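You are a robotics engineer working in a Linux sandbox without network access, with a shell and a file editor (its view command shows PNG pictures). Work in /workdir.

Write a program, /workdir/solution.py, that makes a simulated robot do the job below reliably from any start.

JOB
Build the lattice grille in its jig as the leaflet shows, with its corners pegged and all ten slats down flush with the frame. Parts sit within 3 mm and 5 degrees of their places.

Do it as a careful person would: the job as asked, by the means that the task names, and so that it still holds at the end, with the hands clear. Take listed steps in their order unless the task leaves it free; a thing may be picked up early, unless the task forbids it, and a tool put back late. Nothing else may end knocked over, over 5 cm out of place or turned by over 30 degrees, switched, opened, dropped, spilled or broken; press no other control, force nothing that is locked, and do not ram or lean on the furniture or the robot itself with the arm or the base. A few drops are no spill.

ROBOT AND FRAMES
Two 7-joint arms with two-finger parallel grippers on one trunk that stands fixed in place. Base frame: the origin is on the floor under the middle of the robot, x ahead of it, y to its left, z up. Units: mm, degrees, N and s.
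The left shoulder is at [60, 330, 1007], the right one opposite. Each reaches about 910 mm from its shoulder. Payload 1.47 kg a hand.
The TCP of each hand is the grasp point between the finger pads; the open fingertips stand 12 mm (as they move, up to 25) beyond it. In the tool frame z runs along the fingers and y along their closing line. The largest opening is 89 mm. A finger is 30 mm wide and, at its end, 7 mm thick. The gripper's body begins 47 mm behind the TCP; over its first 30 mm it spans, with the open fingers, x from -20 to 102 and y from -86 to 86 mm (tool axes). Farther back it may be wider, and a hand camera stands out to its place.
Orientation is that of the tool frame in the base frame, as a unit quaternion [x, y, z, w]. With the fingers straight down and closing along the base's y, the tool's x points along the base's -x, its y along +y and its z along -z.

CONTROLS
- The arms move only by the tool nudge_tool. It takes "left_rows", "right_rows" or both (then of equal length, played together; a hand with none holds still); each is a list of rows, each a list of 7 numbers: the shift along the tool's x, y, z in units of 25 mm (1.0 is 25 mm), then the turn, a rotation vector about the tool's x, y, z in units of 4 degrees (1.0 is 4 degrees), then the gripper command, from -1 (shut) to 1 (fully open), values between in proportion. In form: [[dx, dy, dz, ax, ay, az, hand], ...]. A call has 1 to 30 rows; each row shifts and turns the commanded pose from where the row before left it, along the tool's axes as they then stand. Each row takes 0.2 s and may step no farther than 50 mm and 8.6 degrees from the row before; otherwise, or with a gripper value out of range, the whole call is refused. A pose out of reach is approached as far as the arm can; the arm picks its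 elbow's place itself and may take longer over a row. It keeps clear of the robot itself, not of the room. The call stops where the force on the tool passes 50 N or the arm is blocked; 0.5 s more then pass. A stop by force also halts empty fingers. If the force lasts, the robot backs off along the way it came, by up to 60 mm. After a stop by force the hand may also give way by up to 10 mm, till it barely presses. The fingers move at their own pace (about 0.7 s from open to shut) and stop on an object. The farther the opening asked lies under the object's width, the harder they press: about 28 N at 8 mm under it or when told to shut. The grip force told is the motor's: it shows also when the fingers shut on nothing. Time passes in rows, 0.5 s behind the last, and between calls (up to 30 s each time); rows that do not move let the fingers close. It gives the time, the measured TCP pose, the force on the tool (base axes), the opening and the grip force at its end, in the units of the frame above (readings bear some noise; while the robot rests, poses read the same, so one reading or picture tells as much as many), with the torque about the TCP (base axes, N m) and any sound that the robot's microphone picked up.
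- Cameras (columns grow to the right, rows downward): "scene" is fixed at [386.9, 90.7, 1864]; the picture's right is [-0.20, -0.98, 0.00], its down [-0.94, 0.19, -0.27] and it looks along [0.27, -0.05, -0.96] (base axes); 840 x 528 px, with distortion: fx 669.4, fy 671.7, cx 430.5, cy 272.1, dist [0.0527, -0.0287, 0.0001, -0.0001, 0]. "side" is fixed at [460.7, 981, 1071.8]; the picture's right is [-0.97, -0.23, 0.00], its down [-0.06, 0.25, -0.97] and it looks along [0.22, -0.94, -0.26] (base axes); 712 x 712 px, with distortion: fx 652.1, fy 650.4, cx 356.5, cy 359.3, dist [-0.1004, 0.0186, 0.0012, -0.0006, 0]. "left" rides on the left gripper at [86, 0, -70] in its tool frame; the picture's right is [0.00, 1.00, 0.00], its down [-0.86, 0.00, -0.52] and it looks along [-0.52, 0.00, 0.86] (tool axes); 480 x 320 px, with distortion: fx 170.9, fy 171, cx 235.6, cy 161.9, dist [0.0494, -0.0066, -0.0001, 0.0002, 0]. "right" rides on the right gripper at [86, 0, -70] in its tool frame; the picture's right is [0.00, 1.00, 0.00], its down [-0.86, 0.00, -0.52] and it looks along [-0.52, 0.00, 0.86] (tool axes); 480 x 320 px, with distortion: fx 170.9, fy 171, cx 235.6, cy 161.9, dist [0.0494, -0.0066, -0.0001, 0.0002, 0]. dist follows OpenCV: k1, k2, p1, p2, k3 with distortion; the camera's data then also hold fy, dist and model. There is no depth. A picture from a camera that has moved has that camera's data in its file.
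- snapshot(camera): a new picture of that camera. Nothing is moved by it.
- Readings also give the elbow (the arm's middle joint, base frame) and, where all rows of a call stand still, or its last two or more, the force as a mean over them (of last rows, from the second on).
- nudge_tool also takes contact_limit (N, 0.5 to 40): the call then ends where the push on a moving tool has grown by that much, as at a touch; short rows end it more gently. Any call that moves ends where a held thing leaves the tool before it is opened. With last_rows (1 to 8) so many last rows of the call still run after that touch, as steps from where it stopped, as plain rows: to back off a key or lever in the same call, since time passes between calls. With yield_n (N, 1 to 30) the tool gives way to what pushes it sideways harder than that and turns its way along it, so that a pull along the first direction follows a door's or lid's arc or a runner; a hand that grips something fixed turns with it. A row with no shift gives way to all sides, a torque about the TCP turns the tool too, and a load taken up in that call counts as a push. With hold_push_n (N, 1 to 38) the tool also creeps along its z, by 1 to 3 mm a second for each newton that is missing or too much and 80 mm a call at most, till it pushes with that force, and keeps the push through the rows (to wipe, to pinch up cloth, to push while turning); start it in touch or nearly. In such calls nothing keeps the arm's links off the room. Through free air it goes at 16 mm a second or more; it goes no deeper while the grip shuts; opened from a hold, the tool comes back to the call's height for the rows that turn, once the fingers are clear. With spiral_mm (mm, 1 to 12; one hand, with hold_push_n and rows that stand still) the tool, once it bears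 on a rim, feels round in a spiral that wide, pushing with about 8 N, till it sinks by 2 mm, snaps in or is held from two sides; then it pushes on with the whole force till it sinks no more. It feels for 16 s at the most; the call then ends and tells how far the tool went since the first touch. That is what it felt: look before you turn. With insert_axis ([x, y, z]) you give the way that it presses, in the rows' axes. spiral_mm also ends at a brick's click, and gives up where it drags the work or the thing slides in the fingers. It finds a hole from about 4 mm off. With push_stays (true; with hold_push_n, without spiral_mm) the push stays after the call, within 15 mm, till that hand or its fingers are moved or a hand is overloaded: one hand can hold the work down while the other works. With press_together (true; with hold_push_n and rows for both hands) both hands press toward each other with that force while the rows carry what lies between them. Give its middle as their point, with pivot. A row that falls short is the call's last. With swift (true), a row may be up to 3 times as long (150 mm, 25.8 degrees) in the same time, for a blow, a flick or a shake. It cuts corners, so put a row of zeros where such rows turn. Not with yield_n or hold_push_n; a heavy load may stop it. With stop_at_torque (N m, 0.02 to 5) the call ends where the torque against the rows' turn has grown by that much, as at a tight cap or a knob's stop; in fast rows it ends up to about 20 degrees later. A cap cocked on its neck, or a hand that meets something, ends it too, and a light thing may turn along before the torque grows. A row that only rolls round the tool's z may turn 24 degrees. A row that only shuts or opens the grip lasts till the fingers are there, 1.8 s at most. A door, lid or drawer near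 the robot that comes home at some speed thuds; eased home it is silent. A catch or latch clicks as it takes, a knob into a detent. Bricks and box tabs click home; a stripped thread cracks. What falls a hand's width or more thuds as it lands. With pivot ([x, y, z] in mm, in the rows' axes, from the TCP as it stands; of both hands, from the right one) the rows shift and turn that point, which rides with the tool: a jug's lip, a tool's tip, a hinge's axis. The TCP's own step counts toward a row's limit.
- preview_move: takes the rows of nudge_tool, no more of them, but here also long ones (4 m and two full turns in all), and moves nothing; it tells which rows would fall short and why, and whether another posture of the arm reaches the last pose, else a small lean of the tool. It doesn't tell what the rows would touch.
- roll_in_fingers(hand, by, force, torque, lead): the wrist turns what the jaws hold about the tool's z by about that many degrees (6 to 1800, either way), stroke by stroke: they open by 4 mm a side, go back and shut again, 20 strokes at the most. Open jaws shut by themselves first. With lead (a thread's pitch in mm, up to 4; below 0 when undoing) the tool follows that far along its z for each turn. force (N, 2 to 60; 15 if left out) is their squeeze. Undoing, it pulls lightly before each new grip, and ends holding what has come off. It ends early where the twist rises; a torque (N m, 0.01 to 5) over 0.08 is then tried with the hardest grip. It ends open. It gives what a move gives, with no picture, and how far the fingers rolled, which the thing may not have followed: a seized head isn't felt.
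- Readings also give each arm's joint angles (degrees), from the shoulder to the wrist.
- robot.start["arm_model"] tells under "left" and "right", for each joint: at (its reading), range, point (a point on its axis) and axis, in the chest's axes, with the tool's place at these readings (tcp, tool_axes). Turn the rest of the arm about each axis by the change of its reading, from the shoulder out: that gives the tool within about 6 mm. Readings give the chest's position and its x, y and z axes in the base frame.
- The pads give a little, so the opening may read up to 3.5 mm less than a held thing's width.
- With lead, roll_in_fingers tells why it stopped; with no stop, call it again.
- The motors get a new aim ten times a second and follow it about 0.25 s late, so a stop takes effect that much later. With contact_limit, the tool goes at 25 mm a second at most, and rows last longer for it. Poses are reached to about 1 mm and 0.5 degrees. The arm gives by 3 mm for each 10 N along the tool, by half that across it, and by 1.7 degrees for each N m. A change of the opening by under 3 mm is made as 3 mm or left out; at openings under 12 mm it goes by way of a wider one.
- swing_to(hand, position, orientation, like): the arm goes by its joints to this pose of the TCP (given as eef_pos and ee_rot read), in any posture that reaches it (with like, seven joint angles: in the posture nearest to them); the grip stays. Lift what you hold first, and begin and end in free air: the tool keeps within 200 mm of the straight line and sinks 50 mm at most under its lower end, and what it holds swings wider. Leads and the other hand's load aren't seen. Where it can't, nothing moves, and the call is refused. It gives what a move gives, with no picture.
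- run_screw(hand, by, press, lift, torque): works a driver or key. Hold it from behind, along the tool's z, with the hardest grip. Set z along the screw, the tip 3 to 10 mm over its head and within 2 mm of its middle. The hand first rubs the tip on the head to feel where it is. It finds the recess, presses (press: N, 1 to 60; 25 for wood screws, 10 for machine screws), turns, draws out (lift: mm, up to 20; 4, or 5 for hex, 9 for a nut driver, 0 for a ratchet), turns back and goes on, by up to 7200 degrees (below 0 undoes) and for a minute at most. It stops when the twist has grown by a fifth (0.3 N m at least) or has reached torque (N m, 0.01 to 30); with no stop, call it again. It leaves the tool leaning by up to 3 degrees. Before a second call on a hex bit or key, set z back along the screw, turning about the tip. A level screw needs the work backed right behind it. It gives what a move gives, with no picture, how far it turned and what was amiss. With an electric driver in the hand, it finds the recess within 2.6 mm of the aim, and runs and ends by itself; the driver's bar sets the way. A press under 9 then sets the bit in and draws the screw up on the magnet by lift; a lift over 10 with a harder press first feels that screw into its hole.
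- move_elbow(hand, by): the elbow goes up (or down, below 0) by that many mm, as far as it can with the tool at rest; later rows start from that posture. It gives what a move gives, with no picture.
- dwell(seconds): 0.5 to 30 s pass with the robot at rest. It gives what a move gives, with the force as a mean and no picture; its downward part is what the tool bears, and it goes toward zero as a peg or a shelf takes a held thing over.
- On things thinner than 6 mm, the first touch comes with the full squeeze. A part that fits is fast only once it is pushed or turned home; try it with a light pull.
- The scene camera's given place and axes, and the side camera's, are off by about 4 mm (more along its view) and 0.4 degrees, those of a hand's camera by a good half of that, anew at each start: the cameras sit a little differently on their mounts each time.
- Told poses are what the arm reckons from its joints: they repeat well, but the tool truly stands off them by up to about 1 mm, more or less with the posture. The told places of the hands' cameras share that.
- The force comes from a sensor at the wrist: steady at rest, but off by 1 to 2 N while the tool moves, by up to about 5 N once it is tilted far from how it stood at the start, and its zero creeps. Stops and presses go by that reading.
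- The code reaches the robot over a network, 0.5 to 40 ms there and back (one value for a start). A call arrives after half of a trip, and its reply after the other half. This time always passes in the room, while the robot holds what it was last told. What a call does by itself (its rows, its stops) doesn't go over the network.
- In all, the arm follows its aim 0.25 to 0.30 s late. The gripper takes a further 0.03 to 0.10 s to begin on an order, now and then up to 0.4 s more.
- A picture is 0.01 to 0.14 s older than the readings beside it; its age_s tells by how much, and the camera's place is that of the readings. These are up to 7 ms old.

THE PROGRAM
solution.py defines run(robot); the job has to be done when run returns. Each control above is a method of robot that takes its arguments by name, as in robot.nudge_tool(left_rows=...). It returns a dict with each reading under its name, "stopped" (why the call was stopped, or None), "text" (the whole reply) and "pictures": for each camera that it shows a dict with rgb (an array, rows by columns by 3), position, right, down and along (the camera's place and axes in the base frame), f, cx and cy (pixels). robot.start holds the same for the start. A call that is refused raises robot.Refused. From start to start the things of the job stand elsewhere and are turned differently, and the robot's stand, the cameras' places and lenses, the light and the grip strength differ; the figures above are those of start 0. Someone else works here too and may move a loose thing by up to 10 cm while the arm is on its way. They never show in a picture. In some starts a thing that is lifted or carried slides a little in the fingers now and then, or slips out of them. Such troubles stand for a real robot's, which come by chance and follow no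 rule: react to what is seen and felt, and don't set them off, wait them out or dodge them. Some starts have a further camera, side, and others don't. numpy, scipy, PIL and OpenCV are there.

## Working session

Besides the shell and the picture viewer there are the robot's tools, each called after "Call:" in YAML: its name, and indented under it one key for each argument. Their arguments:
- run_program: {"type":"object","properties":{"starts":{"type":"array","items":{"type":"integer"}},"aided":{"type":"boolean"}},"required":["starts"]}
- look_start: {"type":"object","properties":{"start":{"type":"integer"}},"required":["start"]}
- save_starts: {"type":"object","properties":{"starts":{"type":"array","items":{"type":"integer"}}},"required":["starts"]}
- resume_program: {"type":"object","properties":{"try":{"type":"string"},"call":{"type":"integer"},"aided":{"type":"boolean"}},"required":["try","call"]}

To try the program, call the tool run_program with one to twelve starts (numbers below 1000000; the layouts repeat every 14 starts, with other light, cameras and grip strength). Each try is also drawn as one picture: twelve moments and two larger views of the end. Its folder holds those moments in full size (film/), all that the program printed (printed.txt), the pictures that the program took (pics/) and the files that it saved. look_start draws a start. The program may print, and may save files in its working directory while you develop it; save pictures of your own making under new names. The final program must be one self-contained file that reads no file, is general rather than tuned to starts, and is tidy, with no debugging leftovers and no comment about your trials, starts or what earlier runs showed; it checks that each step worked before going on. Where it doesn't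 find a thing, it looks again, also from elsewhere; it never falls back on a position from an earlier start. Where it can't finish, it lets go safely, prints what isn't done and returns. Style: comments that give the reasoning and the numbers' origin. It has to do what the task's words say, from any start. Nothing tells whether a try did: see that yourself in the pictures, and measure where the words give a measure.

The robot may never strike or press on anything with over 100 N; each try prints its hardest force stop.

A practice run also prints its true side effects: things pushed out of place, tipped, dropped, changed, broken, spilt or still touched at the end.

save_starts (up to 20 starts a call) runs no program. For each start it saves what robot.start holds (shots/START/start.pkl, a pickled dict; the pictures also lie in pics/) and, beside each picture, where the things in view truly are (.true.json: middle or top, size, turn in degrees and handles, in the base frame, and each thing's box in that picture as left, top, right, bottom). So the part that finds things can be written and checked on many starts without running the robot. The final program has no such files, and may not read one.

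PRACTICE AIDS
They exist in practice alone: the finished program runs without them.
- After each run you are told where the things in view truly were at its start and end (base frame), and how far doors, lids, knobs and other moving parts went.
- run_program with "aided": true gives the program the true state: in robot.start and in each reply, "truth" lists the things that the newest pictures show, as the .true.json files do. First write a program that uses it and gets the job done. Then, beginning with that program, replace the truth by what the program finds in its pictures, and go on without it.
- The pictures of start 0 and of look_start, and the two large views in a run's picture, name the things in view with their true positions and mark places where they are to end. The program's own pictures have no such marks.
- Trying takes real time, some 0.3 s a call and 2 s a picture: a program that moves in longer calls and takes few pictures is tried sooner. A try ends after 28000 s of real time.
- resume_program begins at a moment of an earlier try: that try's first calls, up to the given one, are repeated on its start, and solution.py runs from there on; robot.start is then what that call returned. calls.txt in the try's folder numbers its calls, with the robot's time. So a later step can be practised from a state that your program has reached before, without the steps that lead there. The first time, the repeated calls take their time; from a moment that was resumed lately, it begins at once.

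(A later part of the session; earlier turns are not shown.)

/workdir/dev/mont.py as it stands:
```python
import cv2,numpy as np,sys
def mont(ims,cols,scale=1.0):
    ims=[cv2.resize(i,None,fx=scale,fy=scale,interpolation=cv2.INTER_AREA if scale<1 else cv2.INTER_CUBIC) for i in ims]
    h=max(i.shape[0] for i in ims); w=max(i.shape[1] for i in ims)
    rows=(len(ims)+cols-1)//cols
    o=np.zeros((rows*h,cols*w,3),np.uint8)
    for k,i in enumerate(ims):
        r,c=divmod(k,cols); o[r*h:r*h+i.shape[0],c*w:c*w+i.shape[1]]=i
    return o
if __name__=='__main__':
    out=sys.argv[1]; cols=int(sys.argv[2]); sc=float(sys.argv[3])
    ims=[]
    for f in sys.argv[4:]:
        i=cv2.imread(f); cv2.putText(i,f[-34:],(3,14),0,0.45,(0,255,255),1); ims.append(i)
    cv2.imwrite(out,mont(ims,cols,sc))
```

```bash
cd /workdir/dev; cat src/50_arm.py src/60_plan.py
```

```text
# ---------------------------------------------------------------------------
# An arm
# ---------------------------------------------------------------------------

# Link lengths, from robot.start["arm_model"].
UPPER_ARM, FOREARM, FOREARM_KINK, WRIST_OFFSET, HAND = 297.7, 351.2, 12.75, 76.0, 247.0
MOST_STRETCH = UPPER_ARM + FOREARM - 4
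LEAST_BEND = 14.0     # degrees; a straighter wrist flips over
MOST_TWIST = 150.0    # degrees; the last joint ends at 175
ELBOW_UP = [-42, 17, 0, 105, 0, 57, 0]     # joint angles at the parking place
OPEN = 89.0
TRAVEL_Z = BENCH_Z + 75      # the peg heads in the frame are the highest things, at 49
DOWN = step(rx=180)          # fingers down, camera toward +x
CAMERA = step(86, 0, -70, ry=-31) @ step(rz=90)     # in the tool; good enough to aim it
# The hand's outermost points, and balls (centre, radius) around wrist, camera and gripper.
HULL = np.vstack([grid((-16, 16), (-26, 26), [26]), grid((-37, 102), (-56, 56), [-47])])
BALLS = np.array([(0, 0, -240, 65), (0, 0, -150, 60), (80, 0, -75, 45), (0, 0, -70, 70),
                  (0, 0, 0, 35)])


class Trouble(Exception):
    """A step didn't work. Its part, if it has one, may no longer be where it was."""

    def __init__(self, text, part=None):
        super().__init__(f"the {part.shape.name} {text}" if part else text)
        self.part = part


class Arm:
    """An arm with its gripper and camera."""

    def __init__(self, robot, name):
        self.robot, self.name, self.side = robot, name, 1 if name == "left" else -1
        self.shoulder = np.array([60, 330 * self.side, 1007])
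        self.read(robot.start)
        self.aim, self.opening = self.pose, self.gap
        self.mount = Offset()
        self.bias = np.eye(4)     # from its told pose to its true one, as last seen over the jig
        # What it holds, how it took hold, and where the tool is in that thing's frame.
        self.load, self.grasp, self.hold = None, None, None

    def read(self, reply):
        self.pose = step(*reply[self.name + "_eef_pos"])
        self.pose[:3, :3] = Rotation.from_quat(reply[self.name + "_ee_rot"]).as_matrix()
        self.gap = reply[self.name + "_finger_gap"]
        # Once the upper arm has passed the upright, the shoulder works the wrong way round.
        self.flipped = reply[self.name + "_joint angles"][1] < 0
        self.force = np.array(reply[self.name + "_wrist_force"])  #DEV

    def reserve(self, poses):
        """About how many degrees these tool poses leave to the nearest limit of a joint."""
        x, y, z, tcp = np.moveaxis(poses[..., :3, :], -1, 0)
        out = tcp - HAND * z - self.shoulder
        along = dot(out, z)
        across = np.hypot(dot(out, x), dot(out, y)) - WRIST_OFFSET
        stretch = np.hypot(along, across)
        cosine = (stretch ** 2 + FOREARM ** 2 - UPPER_ARM ** 2) / (2 * FOREARM * stretch)
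        bend = np.degrees(np.arctan2(across, along) - np.arccos(np.clip(cosine, -1, 1)))
        twist = np.degrees(np.arctan2(dot(out, y), dot(out, x)))
        return np.min([(MOST_STRETCH - stretch) / 2, bend - FOREARM_KINK - LEAST_BEND,
                       MOST_TWIST - abs(twist)], axis=0)

    def can_reach(self, poses):
        return self.reserve(poses) > 0

    def can_work(self, poses):
        """Whether it reaches these poses and can lift a part out of its seat from them."""
        return self.can_reach(poses) & self.can_reach(raised(poses, 30))

    def clearance(self, poses, other, other_poses, balls=BALLS):
        """The room between this arm and the other: forearms, and these balls of the hands."""
        def centres(arm, tools):
            hand = apply(tools, balls[:, :3])
            wrist = hand[..., :1, :]
            return np.concatenate([hand, wrist + (arm.shoulder - wrist) * [[0.15], [0.35]]], -2)

        radii = np.r_[balls[:, 3], 70, 70]
        apart = centres(self, poses)[..., None, :] - centres(other, other_poses)[..., None, :, :]
        return (norm(apart, axis=-1) - radii - radii[:, None]).min((-1, -2))

    def bearing(self, point):
        return heading(point - self.shoulder)

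    def leaning(self, point, lean, twist=0.0, sideways=0.0):
        """The tool at point, fingers leaning away from the shoulder, camera twisted from there."""
        return (step(*point, rz=self.bearing(point)) @ step(rx=sideways) @ step(ry=-lean)
                @ step(rz=twist) @ DOWN)

    def vantage(self, thing, worth, other=None, other_poses=()):
        """The tool pose that shows the whole thing best and is clear of the other arm, or None.

        worth rates the directions from the thing to the camera; nearness counts as well.
        """
        spots = grid(row(17, 30), row(17, 30), [30, 60, 90]) + [*thing.centre[:2], TRAVEL_Z]
        ends = thing.centre + np.outer(row(2, thing.shape.size.max() + 50), thing.axis)
        poses = np.array([self.leaning(thing.centre, *angles)
                          for angles in grid((0, 15, 30, 45), row(13, 22), row(3, 25))])
        poses = np.repeat(poses[:, None], len(spots), 1)
        poses[..., :3, 3] = spots
        poses = poses[self.reserve(poses) > 5]
        cameras = poses @ CAMERA
        x, y, depth = np.moveaxis((ends - cameras[:, None, :3, 3]) @ cameras[:, :3, :3], -1, 0)
        # The picture spans 1.4 by 0.9 depths each way; shut fingers fill its lower middle.
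        good = ((np.hypot(x / 1.15, y / 0.7) < depth) & (y < 0.3 * abs(x))).all(1)
        hull = apply(poses, HULL)
        good &= (hull[..., 2].min(1) > TRAVEL_Z) & (hull[..., 0].max(1) < 880)    # the leaflet
        for pose in other_poses:
            good[good] = self.clearance(poses[good], other, pose) > 35
        ways = cameras[good, :3, 3] - thing.centre
        score = worth(unit(ways)) / (depth[good].max(1) + norm(ways, axis=1))
        return poses[good][score.argmax()] if good.any() else None

    def swing(self, start, end):
        """Poses from start to end that turn about the upright, so that a load stays level."""
        turn = start[:3, :3] @ end[:3, :3].T
        turn = heading((turn[0, 0] + turn[1, 1], turn[0, 1] - turn[1, 0]))
        # Of the two ways round, take the one on which the camera doesn't pass the shoulder.
        a, b = (self.bearing(p[:3, 3]) + wrapped(heading(p[:3, 0]) - self.bearing(p[:3, 3]))
                for p in (start, end))
        turn = b - a + wrapped(turn - (b - a))
        rest = between(step(rz=turn) @ start, end)[3:]
        shift = end[:3, 3] - start[:3, 3]
        count = int(max(norm(shift) / 40, (abs(turn) + norm(rest)) / 8)) + 1
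        # Where the straight way is out of reach, bow it back or up.
        bows = grid(np.arange(0, -200, -5), [0], np.arange(0, 200, 5))
        bows = bows[norm(bows, axis=1).argsort()]
        for share in np.arange(1, count + 1) / count:
            pose = step(rz=share * turn) @ start @ step(0, 0, 0, *share * rest)
            point = start[:3, 3] + share * shift
            trials = np.tile(pose, (len(bows), 1, 1))
            trials[:, :3, 3] = apply(step(*point, rz=self.bearing(point)), bows)
            yield trials[self.can_reach(trials).argmax()]

    def move(self, *poses, stride=45.0, **options):
        """Go through the poses, by at most stride mm a row. False if something stopped it."""
        rows = []
        for pose in poses:
            way = between(self.aim, pose)
            count = int(max(norm(way[:3]) / stride, norm(way[3:]) / 8.3)) + 1
            for left in range(count, 0, -1):
                part = between(self.aim, pose) / left
                part[:3] = part[:3].round(1)      # as the robot rounds them
                rows.append([*(part / [25, 25, 25, 4, 4, 4]).tolist(),
                             float(min(2 * self.opening / OPEN - 1, 1))])
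                self.aim = self.aim @ step(*part)
        for first in range(0, len(rows), 30):
            options[self.name + "_rows"] = rows[first:first + 30]
            reply = self.robot.nudge_tool(**options)
            self.read(reply)
            if reply["stopped"]:
                break
        if not reply["stopped"] and norm(between(self.aim, self.pose)) > 3:
            self.read(self.robot.dwell(seconds=1.0))      # it may only be late
        # Rows count from the commanded pose, which a stop or a push sets to where the tool is.
        there = not reply["stopped"] and norm(between(self.aim, self.pose)) < 5
        if not reply['stopped'] and not there: note('   SHORT', self.name, between(self.aim, self.pose), reply[self.name + '_joint angles'])  #DEV
        if not there or "hold_push_n" in options:
            self.aim = self.pose
        if self.load:
            self.load.pose = self.pose @ inv(self.hold)
            if abs(self.gap - self.grasp.width) > 4:      # the pads give by up to 3.5
                raise Trouble("has slipped from its grip", self.load)
        return there

    def trim_aim(self):
        """At rest in free air, the readings show where the commanded pose is, with some noise."""
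        miss = between(self.aim, self.pose)
        self.aim = self.aim @ step(*miss * (0.4 if norm(miss) < 1 else 0.8))

    def high(self, pose):
        """The pose, raised until hand and load pass over everything on the bench."""
        points = HULL
        if self.load:
            points = np.vstack([points, Thing(self.load.shape, inv(self.hold)).corners()])
        return raised(pose, max(0, TRAVEL_Z - apply(pose, points)[:, 2].min()))

    def travel(self, pose):
        """Up, and across to over the pose. False if it didn't get there."""
        up, end = self.high(self.aim), self.high(pose)
        return (norm(between(self.aim, end)) < 1
                or self.move(*self.swing(self.aim, up), *self.swing(up, end)))

    def park(self):
        """Beside the robot and short of the bench, where it hides nothing."""
        pose = self.leaning(np.array([420, 660 * self.side, 900]), 0)
        self.travel(pose)
        if self.flipped:
            self.read(self.robot.swing_to(
                hand=self.name, position=pose[:3, 3].tolist(), like=ELBOW_UP,
                orientation=Rotation.from_matrix(pose[:3, :3]).as_quat().tolist()))
            self.aim = self.pose
            note('   swung', self.name, Spy.now.last[self.name + '_joint angles'], between(pose, self.pose))  #DEV

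    def stand_by(self):
        """Out of the other arm's way over the jig."""
        if self.flipped:
            self.park()
        self.travel(self.leaning(np.array([560, 460 * self.side, 880]), 0, -60 * self.side))

    def grip(self, opening):
        self.opening = opening
        self.move(self.aim)

    def take(self, part, grasp):
        self.grip(0)
        note('  gap', self.gap, self.force)  #DEV
        if abs(self.gap - grasp.width) > 3.5:
            self.grip(grasp.opening)
            raise Trouble("is not between the fingers as it should be", part)
        self.load, self.grasp, self.hold, part.pivot = part, grasp, grasp.hold, grasp.pivot

    def let_go(self):
        """Open, and draw the fingers off the part."""
        away = 30 * self.load.frame[:3, 2]
        self.load.pivot, self.load = None, None
        self.grip(self.grasp.opening)
        self.move(step(*away) @ self.aim, stride=10)


# ---------------------------------------------------------------------------
# Where each part goes and how to hold it on the way
# ---------------------------------------------------------------------------

# slack: how much wider than the part the fingers open; bite: how far they
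# reach under its top; rim: the height over its seat at which it threads in;
# tilt: the most it may lean sideways there and still drop home.
Handling = collections.namedtuple("Handling", "slack bite rim tilt")
HANDLING = {RAIL: Handling(14, 18, STOP_HEIGHT, 18),
            STILE: Handling(14, 18, LAP, 18),
            PEG: Handling(13, 10.5, SHANK, 0),
            MAPLE_SLAT: Handling(11, 13, SLAT_HEIGHT, 9),
            WALNUT_SLAT: Handling(11, 12, SLAT_HEIGHT, 9)}
BARS = RAIL, STILE

# The leaflet's steps 2 to 6, as poses in the jig. The far rail comes first
# because it changes grip on the board, which then is still empty.
FLUSH = BOARD + BAR_HEIGHT
SEATS = ([(RAIL, step(s * RAIL_X, 0, BOARD, rz=90 * s)) for s in (1, -1)]
         + [(STILE, step(0, s * STILE_Y, BOARD, rz=90 + 90 * s)) for s in (1, -1)]
         + [(PEG, step(a * RAIL_X, b * STILE_Y, FLUSH - SHANK)) for a, b in grid((1, -1), (-1, 1))]
         + [(MAPLE_SLAT, step(0, y, FLUSH - SLAT_HEIGHT)) for y in row(6, -PITCH)]
         + [(WALNUT_SLAT, step(x, 0, FLUSH - SLAT_HEIGHT, rz=90)) for x in row(4, PITCH)])
# Places on the jig's board that both arms reach, for a bar to change grip or hand.
STOPOVERS = [step(x, y, BOARD, rz=turn) for x, y, turn in grid([-36], (-12, 12), (-90, 90))]
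# Costs rank the ways to do a thing: a degree of tilt in the seat costs 2.
STOPOVER_COST, OTHER_SEAT_COST, HANDOVER_COST = 6, 50, 80


def grasp_pose(width, turn, pitch, roll):
    """The tool with its lowest point level with a face, and its hold over the face's origin.

    Pitch leans it in the pads' plane, roll across that.
    """
    pose, tip = step(rz=turn) @ step(rx=roll) @ step(ry=-pitch) @ DOWN, finger_length(0)
    # The pads' corners are rounded by 4 mm; a pitched pad holds near its lower one.
    lowest = apply(pose, grid(row(2, 23), row(2, width), [tip - 4]))[:, 2].min() - 4
    x, y, _ = apply(pose, (-9 * np.clip(pitch / 25, -1, 1), 0, tip - 7))
    # Rolled, it goes deeper, so that the higher pad gets a hold too.
    return step(-x, -y, -lowest - abs(roll) / 6) @ pose


@functools.cache
def grasps(shape):
    """A table of the ways to take a part, by any of its sides, all in the part's frame.

    The far half of the bench is beyond an upright hand, so the hand has to
    lean. Pitch does no harm. Roll tips the part into line with the pads, which
    a slat in its rack isn't free to do: pose is the tool before that, hold after.
    """
    (length, *section), handling, table = shape.size, HANDLING[shape], []
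    for side in range(2 if shape is PEG else 4):
        if shape is not PEG:
            width, height = np.roll(section, side)
            face = step(z=section[1] / 2, rx=90 * side) @ step(z=height / 2)
            rolls = row(13 if shape in BARS else 5 if side % 2 else 1, 3)
            angles = grid((0, 180), range(0, 46, 5), rolls)
            offsets = row(7 if side and shape is WALNUT_SLAT else 5, PITCH)    # between notches
        elif side:
            # By the shank, leaning over the head if at all, which stays free for the other hand.
            width, face, offsets = SHANK_WIDTH, step(ry=90) @ step(z=SHANK_WIDTH / 2), [0]
            angles = np.vstack([grid([0], range(-5, 31, 5), [0]), grid([180], range(-20, 6, 5), [0])])
        else:
            width, face, offsets = length, step(z=section[1]), [0]
            angles = grid(range(0, 360, 30), range(0, 41, 5), [0])
        for turn, pitch, roll in angles:
            pose, hold = grasp_pose(width, turn, pitch, roll), grasp_pose(width, turn, pitch, 0)
            for offset, bite in grid(offsets, (1, 0.75, 0.52)):
                # The right way up it is best held in the middle; else that is left to the other hand.
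                aside = (abs(offset) - (55 if side and shape is not PEG else 0)) / length
                cost = abs(roll) / 2 + abs(pitch - 10) / 10 + (9 * aside) ** 2 + 30 * (1 - bite)
                if shape is PEG and side:
                    offset = -2 - min(abs(pitch), 25) / 4
                grip, depth = face @ step(offset), handling.bite * bite
                table.append((grip @ step(z=-depth) @ pose, grip @ step(z=-depth) @ hold,
                              grip @ step(z=-depth / 2, rz=turn), width, width + handling.slack,
                              depth, min(side, 4 - side), cost))
    return np.rec.array(table, [(name, float, (4, 4)) for name in ("pose", "hold", "pivot")]
                        + [(name, float) for name in ("width", "opening", "depth", "quarters", "cost")])


@functools.cache
def tilts(shape):
    """Sideways leans, least first, with which a part still starts in its seat: (angle, step)."""
    most = HANDLING[shape].tilt
    pivot = step(z=shape.size[1] / 12)    # so that the overhanging flank takes up any error
    return [(abs(angle), pivot @ step(rx=angle) @ inv(pivot))
            for angle in sorted(range(-most, most + 1), key=abs)]


def prospects(arm, shape, holds, quarters, places):
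    """For each hold, the cost of getting on from it, and the number of the best place.

    places lists (pose, cost). The number is -1 where the other hand has to take
    over; each handover can right a part by a quarter turn.
    """
    holds, which = np.unique(holds.round(6), axis=0, return_inverse=True)
    costs = np.full((len(places), len(holds)), np.inf)
    for number, (place, cost) in enumerate(places):
        for angle, tilt in reversed(tilts(shape)):
            costs[number, arm.can_work(place @ tilt @ holds)] = cost + 2 * angle
    costs = costs[:, which.ravel()]
    direct = (quarters == 0) & np.isfinite(costs.min(0))
    return (np.where(direct, costs.min(0), HANDOVER_COST * np.maximum(quarters, 1)),
            np.where(direct, costs.argmin(0), -1))


Pick = collections.namedtuple("Pick", "cost part arm grasp")


def best_pick(arms, part, places, others, failed=()):
    """The best way to pick the part up for one of the places, or None.

    It keeps away from the points in failed, where picks have gone wrong.
    """
    table, options = grasps(part.shape), []
    table = table[(part.pose @ table.pivot)[:, 2, 2] > 0.64]     # sides within 50 degrees of up
    for arm in arms:
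        some = table[arm.can_work(part.pose @ table.pose)]
        if len(some):
            costs = some.cost + prospects(arm, part.shape, some.hold, some.quarters, places)[0]
            pivots = part.pose @ some.pivot
            costs += 30 * (1 - pivots[:, 2, 2])
            costs += sum(15 * (norm(pivots[:, :3, 3] - point, axis=1) < 15) for point in failed)
            options += [Pick(costs[i], part, arm, some[i]) for i in costs.argsort()[:300]]
    near = [other for other in others if part.touches([other], 90)]
    for option in sorted(options, key=lambda option: option.cost):
        hand = Thing(gripper_shape(option.grasp.opening, 0), part.pose @ option.grasp.pose)
        if not hand.touches(near, -0.3):
            return option
    return None


def best_meeting(giver, taker, places, spot):
    """How to hand a load over, near spot: the giver's pose and the taker's grasp, or None."""
    shape = giver.load.shape
    table = grasps(shape)
    table = table[(table.pose == table.hold).all((1, 2)) & (table.depth == HANDLING[shape].bite)
                  & (table.pivot[:, :3, 2] @ giver.grasp.pivot[:3, 2] > -0.5)]
    costs = table.cost + prospects(taker, shape, table.hold, table.quarters, places)[0]
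    gives = np.array([giver.leaning(spot, lean, twist, sideways) for lean, twist, sideways
                      in grid(row(9, 15), row(21, 15), row(9, 15))])
    gives[:, :3, 3] += spot - apply(gives @ inv(giver.hold), shape.bounds).mean(1)
    gives = np.concatenate([step(x, 0, z) @ gives for x, z in grid((0, -60), (0, 40))])
    parts = gives @ inv(giver.hold)
    lowest = apply(parts, grid(*shape.bounds.T))[..., 2].min(1)
    held = Thing(gripper_shape(giver.grasp.opening, 0), giver.hold)
    for grasp in table[costs.argsort()]:
        hands = [Thing(gripper_shape(grasp.opening, 0), stepped(grasp.pose, grasp.pivot, (0, 0, z)))
                 for z in (0, 25, 50)]
        if held.touches(hands, 5):
            continue
        takes, nears = parts @ grasp.pose, parts @ hands[-1].pose
        # In degrees or mm, the least room that anything has: joints, arms, bench and
        # the way in, which has to come from the taker's own side.
        room = np.min([giver.reserve(gives), taker.reserve(takes), taker.reserve(nears),
                       giver.clearance(gives, taker, takes, BALLS[:2]) - 20, lowest - TRAVEL_Z + 10,
                       *(apply(tools, HULL)[..., 2].min(1) - TRAVEL_Z + 10 for tools in (gives, takes)),
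                       *(tilt_of(tools) - 110 for tools in (gives, takes)),
                       100 * taker.side * (parts @ grasp.pivot)[:, 1, 2] + 20], axis=0)
        if room.max() > 8:
            return gives[room.argmax()], grasp
    return None
```

```bash
cd /workdir/dev; cat src/70_job.py; cat devkit.py build.py lib.py
```

```text
# ---------------------------------------------------------------------------
# The job
# ---------------------------------------------------------------------------

SLOP = np.array([0.7, 0.7, 0.7, 0.15, 0.15, 0.15])   # a told camera pose against the true one
FAR_AND_NEAR = 4, 2.5, 1.5                           # px; the reaches of a usual fit
# Aims to try at a rim, in mm; the joints stick by about the 0.4 mm of play.
TRIES = [(0, 0), (0, 0), (0.6, 0), (-0.6, 0), (0, 0.6), (0, -0.6)]


class Job:
    def __init__(self, robot):
        self.robot = robot
        self.arms = [Arm(robot, "left"), Arm(robot, "right")]
        self.scene_mount = Offset()
        self.bench, self.jig = Thing(BENCH, step(z=BENCH_Z)), Thing(JIG, step(z=BENCH_Z))
        self.world = [self.bench, self.jig]
        self.loose = []       # parts still to be built in
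        self.built = {}       # the others, each with the pose that the leaflet gives it

    def besides(self, thing):
        return [other for other in self.world if other is not thing]

    def other(self, arm):
        return self.arms[arm is self.arms[0]]

    def look(self, arm=None):
        """A new view by this arm's camera, or else by the scene camera."""
        camera, mount = (arm.name, arm.mount) if arm else ("scene", self.scene_mount)
        view = View(self.robot.snapshot(camera=camera)["pictures"][camera], mount)
        view.screens = [Thing(gripper_shape(round(each.gap), 2, each is not arm), each.pose)
                        for each in self.arms]
        return view

    def settle(self):
        """The arms sway by some tenths of a millimetre for a second after a move."""
        reply = self.robot.dwell(seconds=0.8)
        for arm in self.arms:
            arm.read(reply)

    def feel_board(self, arm):
        """The height of the jig's board. Pictures can't tell it from a mount's error along z."""
        touch = arm.leaning(self.jig.at(-50, 40 * arm.side, BOARD + finger_length(20)), 0)
        arm.opening = 20
        arm.travel(touch)
        arm.move(raised(touch, 12), contact_limit=5)
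        if arm.move(raised(touch, -8), stride=1.5, contact_limit=3):
            raise Trouble("the jig's board is not at the height of the bench")
        self.settle()
        note('touch', arm.force)  #DEV
        return arm.pose[2, 3] - finger_length(20)

    def calibrate(self):
        """Find the jig, and with it how each camera really sits."""
        for arm in self.arms:
            arm.park()
        scene = self.look()
        if not find(scene, self.jig, [self.bench]):
            raise Trouble("the jig is not in sight")
        self.jig.pose = self.jig.pose @ step(rz=180 * (self.jig.pose[0, 0] < 0))
        as_seen, views = self.jig.pose, []
        slack, heights = {self.jig: [20, 20, 0, 0, 0, 2]}, []
        for arm in self.arms:
            # A mount's error turns with the hand, while the jig stays: that tells them apart.
            for x, z, lean, twist in ((-70, 150, 0, 125), (-20, 100, 18, 60), (0, 130, 30, 0),
                                      (-20, 90, 12, -60), (-60, 90, 0, -125)):
                arm.travel(arm.leaning(self.jig.at(x, 50 * arm.side, z), lean, twist * arm.side))
                views.append(self.look(arm))
                copy = Thing(JIG, self.jig.pose)
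                search(views[-1], copy, [self.bench],
                       grid(row(31, 2), row(31, 2), row(3, 3), [0], [0], row(3, 0.8)))
                fit(views[-1:], [copy], [self.bench], {copy: [5, 5, 5, 0.3, 0.3, 1]})
                if len(views) == 1:
                    self.jig.pose = step(*copy.pose[:2, 3], BENCH_Z, rz=heading(copy.pose[:, 0]))
                slack[views[-1].slop] = SLOP
            slack[arm.mount] = [3, 3, 3, 0.3, 0.3, 0.3]
            heights.append(self.feel_board(arm))
            arm.park()
        note('heights', np.array(heights))  #DEV
        for thing in self.jig, self.bench:
            thing.pose = raised(thing.pose, np.mean(heights) - BOARD - BENCH_Z)
        fit(views, [self.jig], self.world, slack, (7, 4, 2.5, 1.5, 1.5))
        note('jig', between(np.eye(4), self.jig.pose), [between(np.eye(4), a.mount.pose) for a in self.arms])  #DEV
        # Shift the scene camera until it sees the jig where the hands found it.
        self.scene_mount.pose = inv(scene.told) @ self.jig.pose @ inv(as_seen) @ scene.told
        return scene

    def survey(self, scene):
        """Find every part. Each thing found is left aside in the search for the next."""
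        def found(shape):
            thing = Thing(shape, self.bench.pose)
            if not find(scene, thing, self.world):
                raise Trouble(f"a {shape.name} is not in sight")
            return thing.pose

        def add(shape, *poses):
            things = [Thing(shape, pose) for pose in poses]
            self.world += things
            self.loose += things if shape in HANDLING else []

        for rack, part, count in (MAPLE_RACK, MAPLE_SLAT, 6), (WALNUT_RACK, WALNUT_SLAT, 4):
            pose = found(loaded(rack, part, count))
            add(rack, pose)
            add(part, *(pose @ step(0, y, RACK_FLOOR) for y in row(count, RACK_PITCH)))
        for shape in RAIL, RAIL, PEG_BLOCK, STILE, STILE:
            pose = found(shape)
            add(shape, pose)
            if shape is PEG_BLOCK:
                add(PEG, *(pose @ step(x, 0, PEG_FLOOR) for x in row(4, PEG_PITCH)))

    def sight(self, arm, part, spread):
        """Measure a resting part with the hand's camera, up to spread mm from where it was."""
        self.settle()
        arm.trim_aim()
        view = self.look(arm)
        before = part.frame  #DEV
        shifts, turning = np.arange(-spread, spread + 1, 1.5), abs(part.axis[2]) < 0.9
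        search(view, part, self.world, grid(shifts, shifts, [0], [0], [0], row(7, 0.6 * turning)))
        fit([view], [part], self.world, {part: [3, 3, 0.6, 0, 0, 2 * turning]}, (3, 1.5, 1.5))
        note('sight', part.shape.name, between(before, part.frame), show(view, [part], self.world), truth(part))  #DEV
        if Outline(view, part, self.world).agreement() < 0.4:
            raise Trouble("is not where it was", part)

    def pick(self, arm, part, grasp):
        """Close in on the part, looking twice, and lift it."""
        def tool(height):
            return part.pose @ stepped(grasp.pose, grasp.pivot, (0, 0, height))

        self.other(arm).stand_by()
        arm.opening = grasp.opening
        arm.travel(tool(50))
        self.sight(arm, part, 12)
        arm.move(tool(grasp.depth + 5), contact_limit=6)
        self.sight(arm, part, 3)
        if not arm.move(tool(grasp.depth + 2), tool(0), stride=4, contact_limit=6):
            if norm(between(arm.pose, tool(0))) > 2.5:
                raise Trouble("has something in the fingers' way", part)
            arm.move(raised(arm.aim, 1))      # the tips are on what the part lies on
        arm.take(part, grasp)
        arm.move(raised(arm.aim, 32), stride=8)

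    def views_of_frame(self, arms):
        """Views by these arms, each tied to the jig; they also show if a bar has shifted."""
        self.settle()
        views = [self.look(arm) for arm in arms]
        bars = [part for part in self.built if part.shape in BARS]
        fit(views, bars + [self.jig], self.world,
            {view.slop: SLOP for view in views} | {bar: [0.2, 0.2, 0, 0, 0, 0.1] for bar in bars},
            FAR_AND_NEAR)
        for arm, view in zip(arms, views):
            arm.bias = view.pose @ inv(view.told @ arm.mount.pose)
        return views

    def watch(self, arm, slid=1.0):
        """Measure how the load lies in the fingers. slid scales how far it may have moved there.

        The arm's own camera lies in the pads' plane and shows only what is
        across it. Sliding and pitching show from the side, to the other hand.
        """
        part, views = arm.load, self.views_of_frame([arm, self.other(arm)])
        part.pose = arm.bias @ arm.pose @ inv(arm.hold)
        if part.shape is PEG and part.pose[2, 3] < self.jig.pose[2, 3] + FLUSH + 15:
            return      # its tip can't be told from the dark hole
        before = part.frame  #DEV
        turn = 120 / part.shape.size.max()      # degrees that move its ends by a millimetre
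        search(views[1], part, self.world, grid(row(17, 1.5 * slid), [0], row(11, 1.5 * slid),
                                                [0], row(2 * int(8 / turn) + 1, 1.5 * turn), [0]))
        roll = 2 * slid if part.shape in (PEG, *BARS) else 0.2
        fit(views, [part], self.world, {part: [2, 1, 2, roll, 3, 0.5]}, FAR_AND_NEAR)
        note('  held', between(before, part.frame), *[show(v, [part, self.jig, *self.built], self.world) for v in views])  #DEV
        if max(Outline(view, part, self.world).agreement() for view in views) < 0.35:
            raise Trouble("can't be made out in the fingers", part)
        arm.hold = inv(part.pose) @ arm.bias @ arm.pose

    def true_seat(self, shape, nominal):
        """The seat as it really lies: its ends go with the rails or stiles that carry them."""
        ends = apply(nominal, [(x, 0, 0) for x in row(2, shape.size[0] - 8)])
        shifts = []
        for end in ends:
            moved = [apply(part.pose @ inv(pose), end) - end for part, pose in self.built.items()
                     if part.shape in BARS and part.shape is not shape
                     and abs(apply(inv(pose), end)[1]) < BAR_WIDTH / 2]
            shifts.append(np.mean(moved or [np.zeros(3)], axis=0))
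        turn = wrapped(heading(np.diff(ends + shifts, axis=0)[0]) - heading(nominal[:, 0]))
        return step(*np.mean(shifts, axis=0)[:2]) @ nominal @ step(rz=turn * (shape is not PEG))

    def least_tilt(self, arm, place):
        for _, tilt in tilts(arm.load.shape):
            if arm.can_reach(place @ tilt @ arm.hold):
                return tilt
        return None

    def seat(self, arm, nominal):
        """Thread the load into its seat, by sight and touch, and let it go."""
        part, helper, rim = arm.load, self.other(arm), HANDLING[arm.load.shape].rim
        tilt = self.least_tilt(arm, raised(nominal, rim))
        note('seat', part.shape.name, arm.name, 'tilt', tilt_of(tilt).round())  #DEV

        def tool(height, x=0, y=0):
            place = self.true_seat(part.shape, nominal) @ step(x, y, height)
            return inv(arm.bias) @ place @ tilt @ arm.hold

        arm.travel(tool(rim))
        across = tool(rim)[:3, 1]
        helper.travel(helper.vantage(Thing(part.shape, raised(nominal, rim + 10)),
                                     lambda way: abs(way @ across), arm, [arm.aim, tool(0)]))
        self.watch(arm)
        tilt = self.least_tilt(arm, raised(nominal, rim))
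        if tilt is None:
            return      # it has turned so far in the fingers that it needs another grip
        arm.trim_aim()
        arm.move(tool(rim + 18), stride=12)
        for x, y in TRIES:
            arm.move(tool(rim + 3), contact_limit=5)
            self.watch(arm, 0.4)
            note('  above', between(self.true_seat(part.shape, nominal), part.pose))  #DEV
            arm.trim_aim()
            arm.move(tool(rim + 3, x, y))
            arm.move(tool(rim - 5, x, y), stride=2, contact_limit=4)
            self.watch(arm, 0.4)
            note('  dipped', between(self.true_seat(part.shape, nominal), part.pose), arm.force)  #DEV
            if offsets(part, nominal)[:, 2].max() < rim - 2:
                break
        else:
            raise Trouble("doesn't go into its seat", part)
        if tilt_of(tilt) < 2.5:
            arm.move(raised(arm.aim, -offsets(part, nominal)[:, 2].min()), stride=3, contact_limit=4)
        arm.let_go()
        part.pose = self.true_seat(part.shape, nominal)
        views = self.views_of_frame([arm, helper])
        fit(views, [part], self.world, {part: [1, 1, 2, 0.1, 1, 0.5 * (part.shape is not PEG)]}, FAR_AND_NEAR)
        note('  placed', between(nominal, part.pose), *[show(v, [part], self.world) for v in views], truth(part))  #DEV
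        part.pose = nominal @ step(*between(nominal, part.pose) * FLAT)
        self.built[part] = nominal
        self.loose.remove(part)

    def set_down(self, arm, place):
        part, tool = arm.load, place @ self.least_tilt(arm, place) @ arm.hold
        arm.travel(tool)
        arm.move(raised(tool, -2), stride=4, contact_limit=4)
        arm.let_go()
        part.pose = place

    def relocate(self, part):
        for arm in self.arms:
            arm.park()
        if not find(self.look(), part, self.besides(part)):
            raise Trouble("is not in sight", part)

    def drag(self, thing):
        """Hook shut fingers behind a bar that is out of reach and draw it a step nearer."""
        arm = min(self.arms, key=lambda arm: norm(thing.at(0, 0, 0) - arm.shoulder))
        out = (thing.at(0, 0, 0) - arm.shoulder)[:2]
        flip = step(rz=180 * (out @ thing.pose[:2, 1] < 0))
        bar = thing.pose @ flip
        loose = [other for other in self.besides(thing) if other not in (self.bench, self.jig)]
        lengths = [length for length in np.arange(np.clip(norm(out) - 785, 15, 35), 5, -5)
                   if not Thing(thing.shape, bar @ step(y=-length)).touches(loose, 5)]
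        hooks = []
        for roll, pitch in sorted(grid(range(20, 58, 2), row(7, 7)), key=lambda a: a[0] + 2 * abs(a[1])):
            pose = step(rx=roll) @ step(ry=-pitch) @ DOWN
            tips = apply(pose, grid(row(2, 24), row(2, 14), [finger_length(0)]))
            low = tips[tips[:, 2] < tips[:, 2].min() + 0.1].mean(0)
            hooks.append(flip @ step(*[0, BAR_WIDTH / 2 + 7, BAR_HEIGHT - 5] - low) @ pose)
        hook = next(hook for hook in hooks if arm.can_reach(raised(thing.pose @ hook, 10)))
        note('drag', lengths[0], 180 - tilt_of(hook))  #DEV
        self.other(arm).stand_by()
        arm.opening = 0
        arm.travel(raised(thing.pose @ hook, 30))
        self.sight(arm, thing, 12)
        arm.move(raised(thing.pose @ hook, 10))
        arm.move(thing.pose @ hook, stride=3, contact_limit=5)
        arm.move(step(*-(lengths[0] + 3) * bar[:3, 1]) @ arm.aim, stride=5, contact_limit=6)
        arm.move(step(*2 * bar[:3, 1]) @ arm.aim, raised(arm.aim, 40))
        self.relocate(thing)
        note('dragged', six(thing.pose), truth(thing))  #DEV

    def places(self, part, seats):
        """Where the part may be put next, with the cost of each place."""
        shape, others = part.shape, self.besides(part)
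        places = [(seats[0] @ step(rz=turn), 0) for turn in shape.turns]
        if shape is PEG:
            # Only one arm reaches a far corner; in the other, a peg serves a near one.
            return places + [(seats[-1] @ step(rz=turn), OTHER_SEAT_COST) for turn in shape.turns]
        stops = [Thing(shape, self.jig.pose @ stop) for stop in STOPOVERS if shape in BARS]
        picks = [best_pick(self.arms, stop, places, others) for stop in stops
                 if not Thing(shape, raised(stop.pose, 6)).touches(others, 5)]
        return places + [(pick.part.pose, pick.cost + STOPOVER_COST) for pick in picks if pick]

    def advance(self, shape, seats):
        arm = next((arm for arm in self.arms if arm.load), None)
        if arm:
            places = self.places(arm.load, seats)
            number = prospects(arm, shape, arm.hold[None], arm.grasp.quarters, places)[1][0]
            place = places[number][0]
            if any(norm((place - seat)[:3, 3]) < 1 for seat in seats):
                self.seat(arm, place)
            else:
                self.set_down(arm, place)
            return
        parts = [part for part in self.loose if part.shape is shape]
        picks = [best_pick(self.arms, part, self.places(part, seats), self.besides(part))
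                 for part in parts]
        if any(picks):
            pick = min(filter(None, picks), key=lambda pick: pick.cost)
            note('pick', pick.arm.name, describe(pick.grasp), pick.cost.round(1))  #DEV
            self.pick(pick.arm, pick.part, pick.grasp)
        else:
            self.drag(parts[0])


def offsets(part, seat):
    """How far the two ends of the part are from where the seat would have them."""
    half = np.eye(3)[2 if part.shape is PEG else 0] * part.shape.size / 2
    ends = part.shape.bounds.mean(0) + [-half, half]
    return apply(part.pose, ends) - apply(seat, ends)


def run(robot):
    job = Job(robot)
    if not restore(job):  #DEV
        job.survey(job.calibrate())
    while len(job.built) < min(UPTO, 18):
        if not any(arm.load for arm in job.arms): checkpoint(job)  #DEV
        shape = SEATS[len(job.built)][0]
        job.advance(shape, [job.jig.pose @ seat for kind, seat in SEATS[len(job.built):] if kind is shape])
    checkpoint(job)  #DEV
# ---- dev only ----
import pickle as _pk, os as _os, time as _tm
np.set_printoptions(precision=2, suppress=True, linewidth=200)
class Spy:
    now = None
    def __init__(s, robot):
        s.r = robot; s.start = robot.start; s.Refused = robot.Refused; s.log = [('start', {}, robot.start)]; s.last = dict(robot.start); Spy.now = s
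    def __getattr__(s, n):
        def call(**k):
            r = getattr(s.r, n)(**k); s.log.append((n, k, r)); s.last.update(r)
            if r.get('stopped'): note('   STOP', r['stopped'][11:18] + (' touch' if 'as was asked' in r['stopped'] else r['stopped'][18:200]))
            return r
        return call
    def save(s): _pk.dump(s.log, open('log.pkl', 'wb'))
def note(*a): print('[%d]' % (len(Spy.now.log) - 1 if Spy.now else 0), *a, file=open('notes.txt', 'a') if Spy.now else None)
def truth(thing):
    c = thing.at(0, 0, thing.shape.size[2] / 2); T = [t for t in Spy.now.last.get('truth', []) if thing.shape.name in t['name']]
    if not T: return ''
    t = min(T, key=lambda t: norm(t['centre'] - c)); return 'true%s y%d t%d' % (t['centre'] - c, t['yaw'], t['tilt'])
def show(view, things, others, tag=''):
    im = cv2.resize(view.rgb[..., ::-1].astype(np.uint8), None, fx=2, fy=2, interpolation=cv2.INTER_CUBIC); out = []
    for t in things:
        o = Outline(view, t, others)
        if len(o):
            m, f = o.measure(1.5); ok = f & (abs(m) < 1)
            for p, k in zip(o.pixels, ok): cv2.circle(im, tuple(((p + .5) * 2 - .5).round().astype(int).tolist()), 1, (0, 255, 255) if k else (0, 0, 255), -1)
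            out.append('%d/%.2f/%.2f' % (len(o), ok.mean(), np.median(abs(m[f])) if f.any() else 9))
        else: out.append('-')
    _os.makedirs('seen', exist_ok=True); show.n = getattr(show, 'n', 0) + 1
    cv2.imwrite('seen/%03d%s.jpg' % (show.n, tag), im); return '#%d %s' % (show.n, out[0])
def six(p): return between(np.eye(4), p)
def preset(robot):
    job = Job(robot); job.jig.pose = step(734.83, 20.2, 739.85, rz=.04)
    job.arms[0].mount.pose = step(0.24, -0.21, -2.02, -0.04, 0.07, 0.12); job.arms[1].mount.pose = step(1.53, 2.75, 0.54, 0.03, -0.06, -0.22)
    return job
_SH = {s.name: s for s in (RAIL, STILE, PEG, MAPLE_SLAT, WALNUT_SLAT, JIG, BENCH, PEG_BLOCK, MAPLE_RACK, WALNUT_RACK)}
RESUME, UPTO = None, 99
def state(job): return dict(world=[(t.shape.name, t.pose, t in job.loose, job.built.get(t)) for t in job.world], mounts=[m.pose for m in (job.scene_mount, job.arms[0].mount, job.arms[1].mount)], aims=[(a.aim, a.opening) for a in job.arms])
def checkpoint(job):
    n = len(Spy.now.log) - 1 + (RESUME[1] if RESUME else 0); _pk.dump(state(job), open('cp%d.pkl' % n, 'wb')); note('== checkpoint', n, 'built', len(job.built))
def restore(job, f=None):
    if not RESUME and not f: return False
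    d = _pk.load(open(f or '/workdir/runs/%s/cp%d.pkl' % RESUME, 'rb')); job.world = []
    for name, pose, loose, built in d['world']:
        t = Thing(_SH[name], pose); job.world.append(t)
        if loose: job.loose.append(t)
        if built is not None: job.built[t] = built
    job.bench, job.jig = job.world[:2]
    for m, p in zip((job.scene_mount, job.arms[0].mount, job.arms[1].mount), d['mounts']): m.pose = p
    for a, (p, o) in zip(job.arms, d['aims']): a.aim, a.opening = p, o
    return True
def describe(g):
    M = (inv(g.pivot) @ g.pose @ inv(DOWN))[:3, :3]; roll, mp, _ = Rotation.from_matrix(M).as_euler('XYZ', degrees=True)
    return 'q%d s%.0f t%.0f p%.0f r%.0f d%.0f' % (g.quarters, g.pivot[0, 3] / 33.4, g.pivot[0, 0], -mp, roll, g.depth)
def packv(v): return dict(rgb=v.rgb.astype(np.uint8), matrix=v.matrix, distortion=v.distortion, pose=v.pose, screens=[(s.shape.boxes, s.pose) for s in v.screens])
def packw(w): return [(t.shape.name, t.pose) for t in w]
DROP, SEED = {}, 0      # shape name -> chance per long carry
_init = Job.__init__
def _job_init(self, robot): _init(self, robot); Spy.job = self
Job.__init__ = _job_init
def _nudge(s, **k):
    call = s.__getattr__('nudge_tool'); h = 'left' if 'left_rows' in k else 'right'; arm = s.job.arms[h == 'right']; rows = k[h + '_rows']
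    if 'rng' not in s.__dict__: s.rng = np.random.default_rng(SEED + int(1000 * abs(s.start['left_eef_pos'][0]))); s.dropped = []
    if arm.load and len(k) == 1 and norm(np.sum(rows, 0)[:3]) > 3 and arm.load not in s.dropped and s.rng.random() < DROP.get(arm.load.shape.name.split()[0], 0):
        n = int(s.rng.integers(2, max(3, int(len(rows) * s.rng.choice([0.5, 1]))))); rows = [list(r) for r in rows[:n + 2]]; s.dropped.append(arm.load)
        for r in rows[n:]: r[6] = float(2 * (arm.grasp.width + 16) / OPEN - 1)
        note('   TEST DROP', arm.load.shape.name, n, len(k[h + '_rows'])); call(**{h + '_rows': rows})
        return dict(call(**{h + '_rows': [[0] * 6 + [-1]]}), stopped='the held thing left the tool')
    return call(**k)
Spy.nudge_tool = _nudge
"""build.py [experiment.py] [NAME=value] | final"""
import glob,sys,re
src=''.join(open(f).read() for f in sorted(glob.glob('/workdir/dev/src/[1-9]*.py')))
if sys.argv[1:]==['final']:
    src=''.join(l for l in src.splitlines(True) if '#DEV' not in l).rstrip()+'\n'
else:
    src+=open('/workdir/dev/devkit.py').read()
    for f in sys.argv[1:]: src+=f+'\n' if '=' in f else open(f).read()
    src+='''
_run = run
def run(robot):
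    spy = Spy(robot)
    try: _run(spy)
    except Exception:
        import traceback; note(traceback.format_exc(limit=-3))
    finally: spy.save(); note('cpu %.0f' % _tm.process_time(), 'time', spy.last['time'])
'''
compile(src,'s','exec'); open('/workdir/solution.py','w').write(src); print(len(src.splitlines()),'lines')
"""dev: load the sources as one namespace"""
import glob,pickle,json,sys,os
for _f in sorted(glob.glob('/workdir/dev/src/[1-9]*.py')): exec(compile(open(_f).read(),_f,'exec'))
from mont import mont
np.set_printoptions(precision=2,suppress=True,linewidth=170)
SHAPES={'long frame rail':RAIL,'short frame stile':STILE,'maple slat':MAPLE_SLAT,'walnut slat':WALNUT_SLAT,'corner peg':PEG}
def shot(s):
    st=pickle.load(open(f'/workdir/shots/{s}/start.pkl','rb')); th={}
    for f in glob.glob(f'/workdir/shots/{s}/pics/*.true.json'):
        for t in json.load(open(f))['things']: th[t['name'],tuple(t['centre'])]=t
    return st,[Thing(SHAPES[t['name']],step(*t['centre'][:2],t['foot_top_z'][0],rz=t['yaw'])) for t in th.values()]
def draw(view,things,others,sc=2):
    im=cv2.resize(view.rgb[...,::-1].astype(np.uint8),None,fx=sc,fy=sc,interpolation=cv2.INTER_CUBIC)
    for t in things:
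        o=Outline(view,t,others)
        if len(o):
            m,f=o.measure(1.5)
            for p,ok in zip(o.pixels,f&(abs(m)<1)): cv2.circle(im,tuple(((p+.5)*sc-.5).round().astype(int).tolist()),1,(0,255,255) if ok else (0,0,255),-1)
    return im
_SH = {s.name: s for s in (RAIL, STILE, PEG, MAPLE_SLAT, WALNUT_SLAT, JIG, BENCH, PEG_BLOCK, MAPLE_RACK, WALNUT_RACK)}
@functools.cache
def _keep(): return pickle.load(open('/workdir/dev/keep.pkl','rb'))
def unv(d):
    v=View.__new__(View); v.rgb=d['rgb'].astype(np.float32); v.matrix=d['matrix']; v.distortion=d['distortion']; v.told=d['pose']; v.mount=Offset(); v.slop=Offset()
    v.screens=[Thing(Boxes('gripper',b),p) for b,p in d['screens']]; return v
def unw(w): return [Thing(_SH[a],p) for a,p in w]
def kept(n):
    d=_keep()[n]; w=unw(d['world']); return unv(d['view']),w[d['k']],w
```

```bash
cd /workdir/dev; cat e6.py; cat mont.py; cat > d0.py <<'EOF'
from lib import *
ims=[]
for r in ['017_start6','018_start5','019_start7','019_start8']:
    D=pickle.load(open(f'/workdir/runs/{r}/drops.pkl','rb'))
    print(r,len(D))
    for i,d in enumerate(D):
        t=d['truth']
        print(' ',i,d['name'],len(d['views']), t and (np.round(t['centre']),t['yaw'],t['tilt']))
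    ims.append(D[-1]['views'][0]['rgb'][...,::-1])
cv2.imwrite('out/a.png',np.vstack([np.hstack(ims[:2]),np.hstack(ims[2:])]))
EOF
python d0.py
```

```text
# collect pictures of dropped parts
def run(robot):
    job = Job(robot); data = []
    if not restore(job): job.survey(job.calibrate())
    for a in job.arms: a.park()
    first = (packv(job.look()), packw(job.world))
    for k in TODO:
        shape = SEATS[k][0]
        try:
            for _ in range(3): job.advance(shape, [job.jig.pose @ SEATS[k][1]])
        except Trouble as t:
            note(t); part = t.part
            for a in job.arms: a.load = None; a.park()
            part.pivot = None; job.loose.remove(part)
            if 'slipped' not in str(t): continue
            job.world.remove(part)
            views = [job.look()]
            # where the picture changed most, away from where the part was
            d = norm(tone(cv2.GaussianBlur(views[0].rgb, (0, 0), 1.5)) - tone(cv2.GaussianBlur((data[-1]['views'][0] if data else first[0])['rgb'].astype(np.float32), (0, 0), 1.5)), axis=2)
            T = [x for x in robot.last['truth'] if shape.name in x['name']]; known = [w.centre for w in job.world if w.shape is shape] + [np.array(x['truth']['centre']) for x in data if x['truth']]
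            T = [x for x in T if min([norm(x['centre'] - c) for c in known] + [99]) > 5]
            if T: c, yaw = T[0]['centre'], T[0]['yaw']
            else:
                G = grid(np.arange(500, 860, 2.), np.arange(-200, 250, 2.), [752]); px = views[0].project(G)
                for n_, p_ in first[1]:
                    if n_ == 'peg': cv2.circle(d, tuple(views[0].project(apply(p_, [(0, 0, 30)]))[0].astype(int).tolist()), 8, 0, -1)
                c, yaw = G[sample(cv2.GaussianBlur(d, (0, 0), 3), px.reshape(180, -1, 2)).argmax()], 0
            guess = Thing(shape, step(*c, rz=yaw) @ step(ry=90 * (shape is PEG)) @ step(*-shape.bounds.mean(0))); note('  at', c, T[:1])
            arm = min(job.arms, key=lambda a: norm(guess.centre - a.shoulder)); arm.opening = 60
            for s in (1, -1, 0):
                side = s * guess.frame[:3, 1] if s else np.array([0, 0, 3.])
                p = arm.vantage(guess, lambda way: 1 + 0.6 * way @ side)
                if p is None: note('no vantage'); continue
                arm.travel(p); job.settle(); views.append(job.look(arm))
            data.append(dict(name=shape.name, views=[packv(v) for v in views], world=packw(job.world), truth=T[0] if T else None, first=first))
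            _pk.dump(data, open('drops.pkl', 'wb'))
    for a in job.arms: a.park()
import cv2,numpy as np,sys
def mont(ims,cols,scale=1.0):
    ims=[cv2.resize(i,None,fx=scale,fy=scale,interpolation=cv2.INTER_AREA if scale<1 else cv2.INTER_CUBIC) for i in ims]
    h=max(i.shape[0] for i in ims); w=max(i.shape[1] for i in ims)
    rows=(len(ims)+cols-1)//cols
    o=np.zeros((rows*h,cols*w,3),np.uint8)
    for k,i in enumerate(ims):
        r,c=divmod(k,cols); o[r*h:r*h+i.shape[0],c*w:c*w+i.shape[1]]=i
    return o
if __name__=='__main__':
    out=sys.argv[1]; cols=int(sys.argv[2]); sc=float(sys.argv[3])
    ims=[]
    for f in sys.argv[4:]:
        i=cv2.imread(f); cv2.putText(i,f[-34:],(3,14),0,0.45,(0,255,255),1); ims.append(i)
    cv2.imwrite(out,mont(ims,cols,sc))
017_start6 6
  0 maple slat 4 (array([ 754., -162.,  778.]), -133.0, 52)
  1 maple slat 4 (array([ 712., -156.,  778.]), -131.0, 87)
  2 maple slat 4 (array([ 700., -249.,  764.]), -110.0, 81)
  3 maple slat 4 (array([ 638., -234.,  758.]), -91.0, 90)
  4 maple slat 4 (array([ 676., -161.,  776.]), -146.0, 83)
  5 maple slat 4 (array([ 601., -136.,  773.]), -73.0, 100)
018_start5 10
  0 peg 4 None
  1 peg 4 None
  2 peg 4 (array([582., -43., 758.]), -124.0, 0)
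  3 peg 4 (array([611., 106., 752.]), -111.0, 109)
  4 walnut slat 4 (array([678., 118., 784.]), -60.0, 11)
  5 walnut slat 4 (array([676., 222., 749.]), -19.0, 90)
  6 walnut slat 4 (array([697.,  49., 784.]), -89.0, 87)
  7 walnut slat 4 (array([663., 355., 766.]), -17.0, 0)
  8 maple slat 4 (array([ 731., -208.,  766.]), -107.0, 0)
  9 maple slat 4 (array([ 594., -188.,  757.]), -87.0, 90)
019_start7 7
  0 rail 4 (array([740., 147., 773.]), -61.0, 93)
  1 rail 4 (array([710., 110., 769.]), -31.0, 3)
  2 stile 4 (array([ 780., -169.,  760.]), -77.0, 5)
  3 peg 4 None
  4 peg 4 None
  5 walnut slat 4 (array([724., 228., 744.]), -16.0, 90)
  6 maple slat 4 (array([ 746., -130.,  777.]), -137.0, 83)
019_start8 7
  0 rail 4 (array([673., 170., 769.]), -47.0, 28)
  1 rail 4 (array([700., 205., 758.]), -24.0, 95)
  2 stile 4 (array([ 794., -306.,  754.]), -80.0, 0)
  3 peg 4 None
  4 peg 4 None
  5 walnut slat 4 (array([688., 457., 758.]), 18.0, 0)
  6 maple slat 4 (array([ 707., -161.,  767.]), -130.0, 94)
```

View /workdir/dev/out/a.png

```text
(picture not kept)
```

```bash
cd /workdir/dev; cat > d1.py <<'EOF'
from lib import *
ims=[]
for r,idx in [('018_start5',[0,2,3,4]),('019_start7',[0,3])]:
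    D=pickle.load(open(f'/workdir/runs/{r}/drops.pkl','rb'))
    for i in idx:
        ims+=[v['rgb'][...,::-1] for v in D[i]['views'][1:]]
cv2.imwrite('out/a.png',mont(ims,3))
EOF
python d1.py
```

```text
(no output)
```

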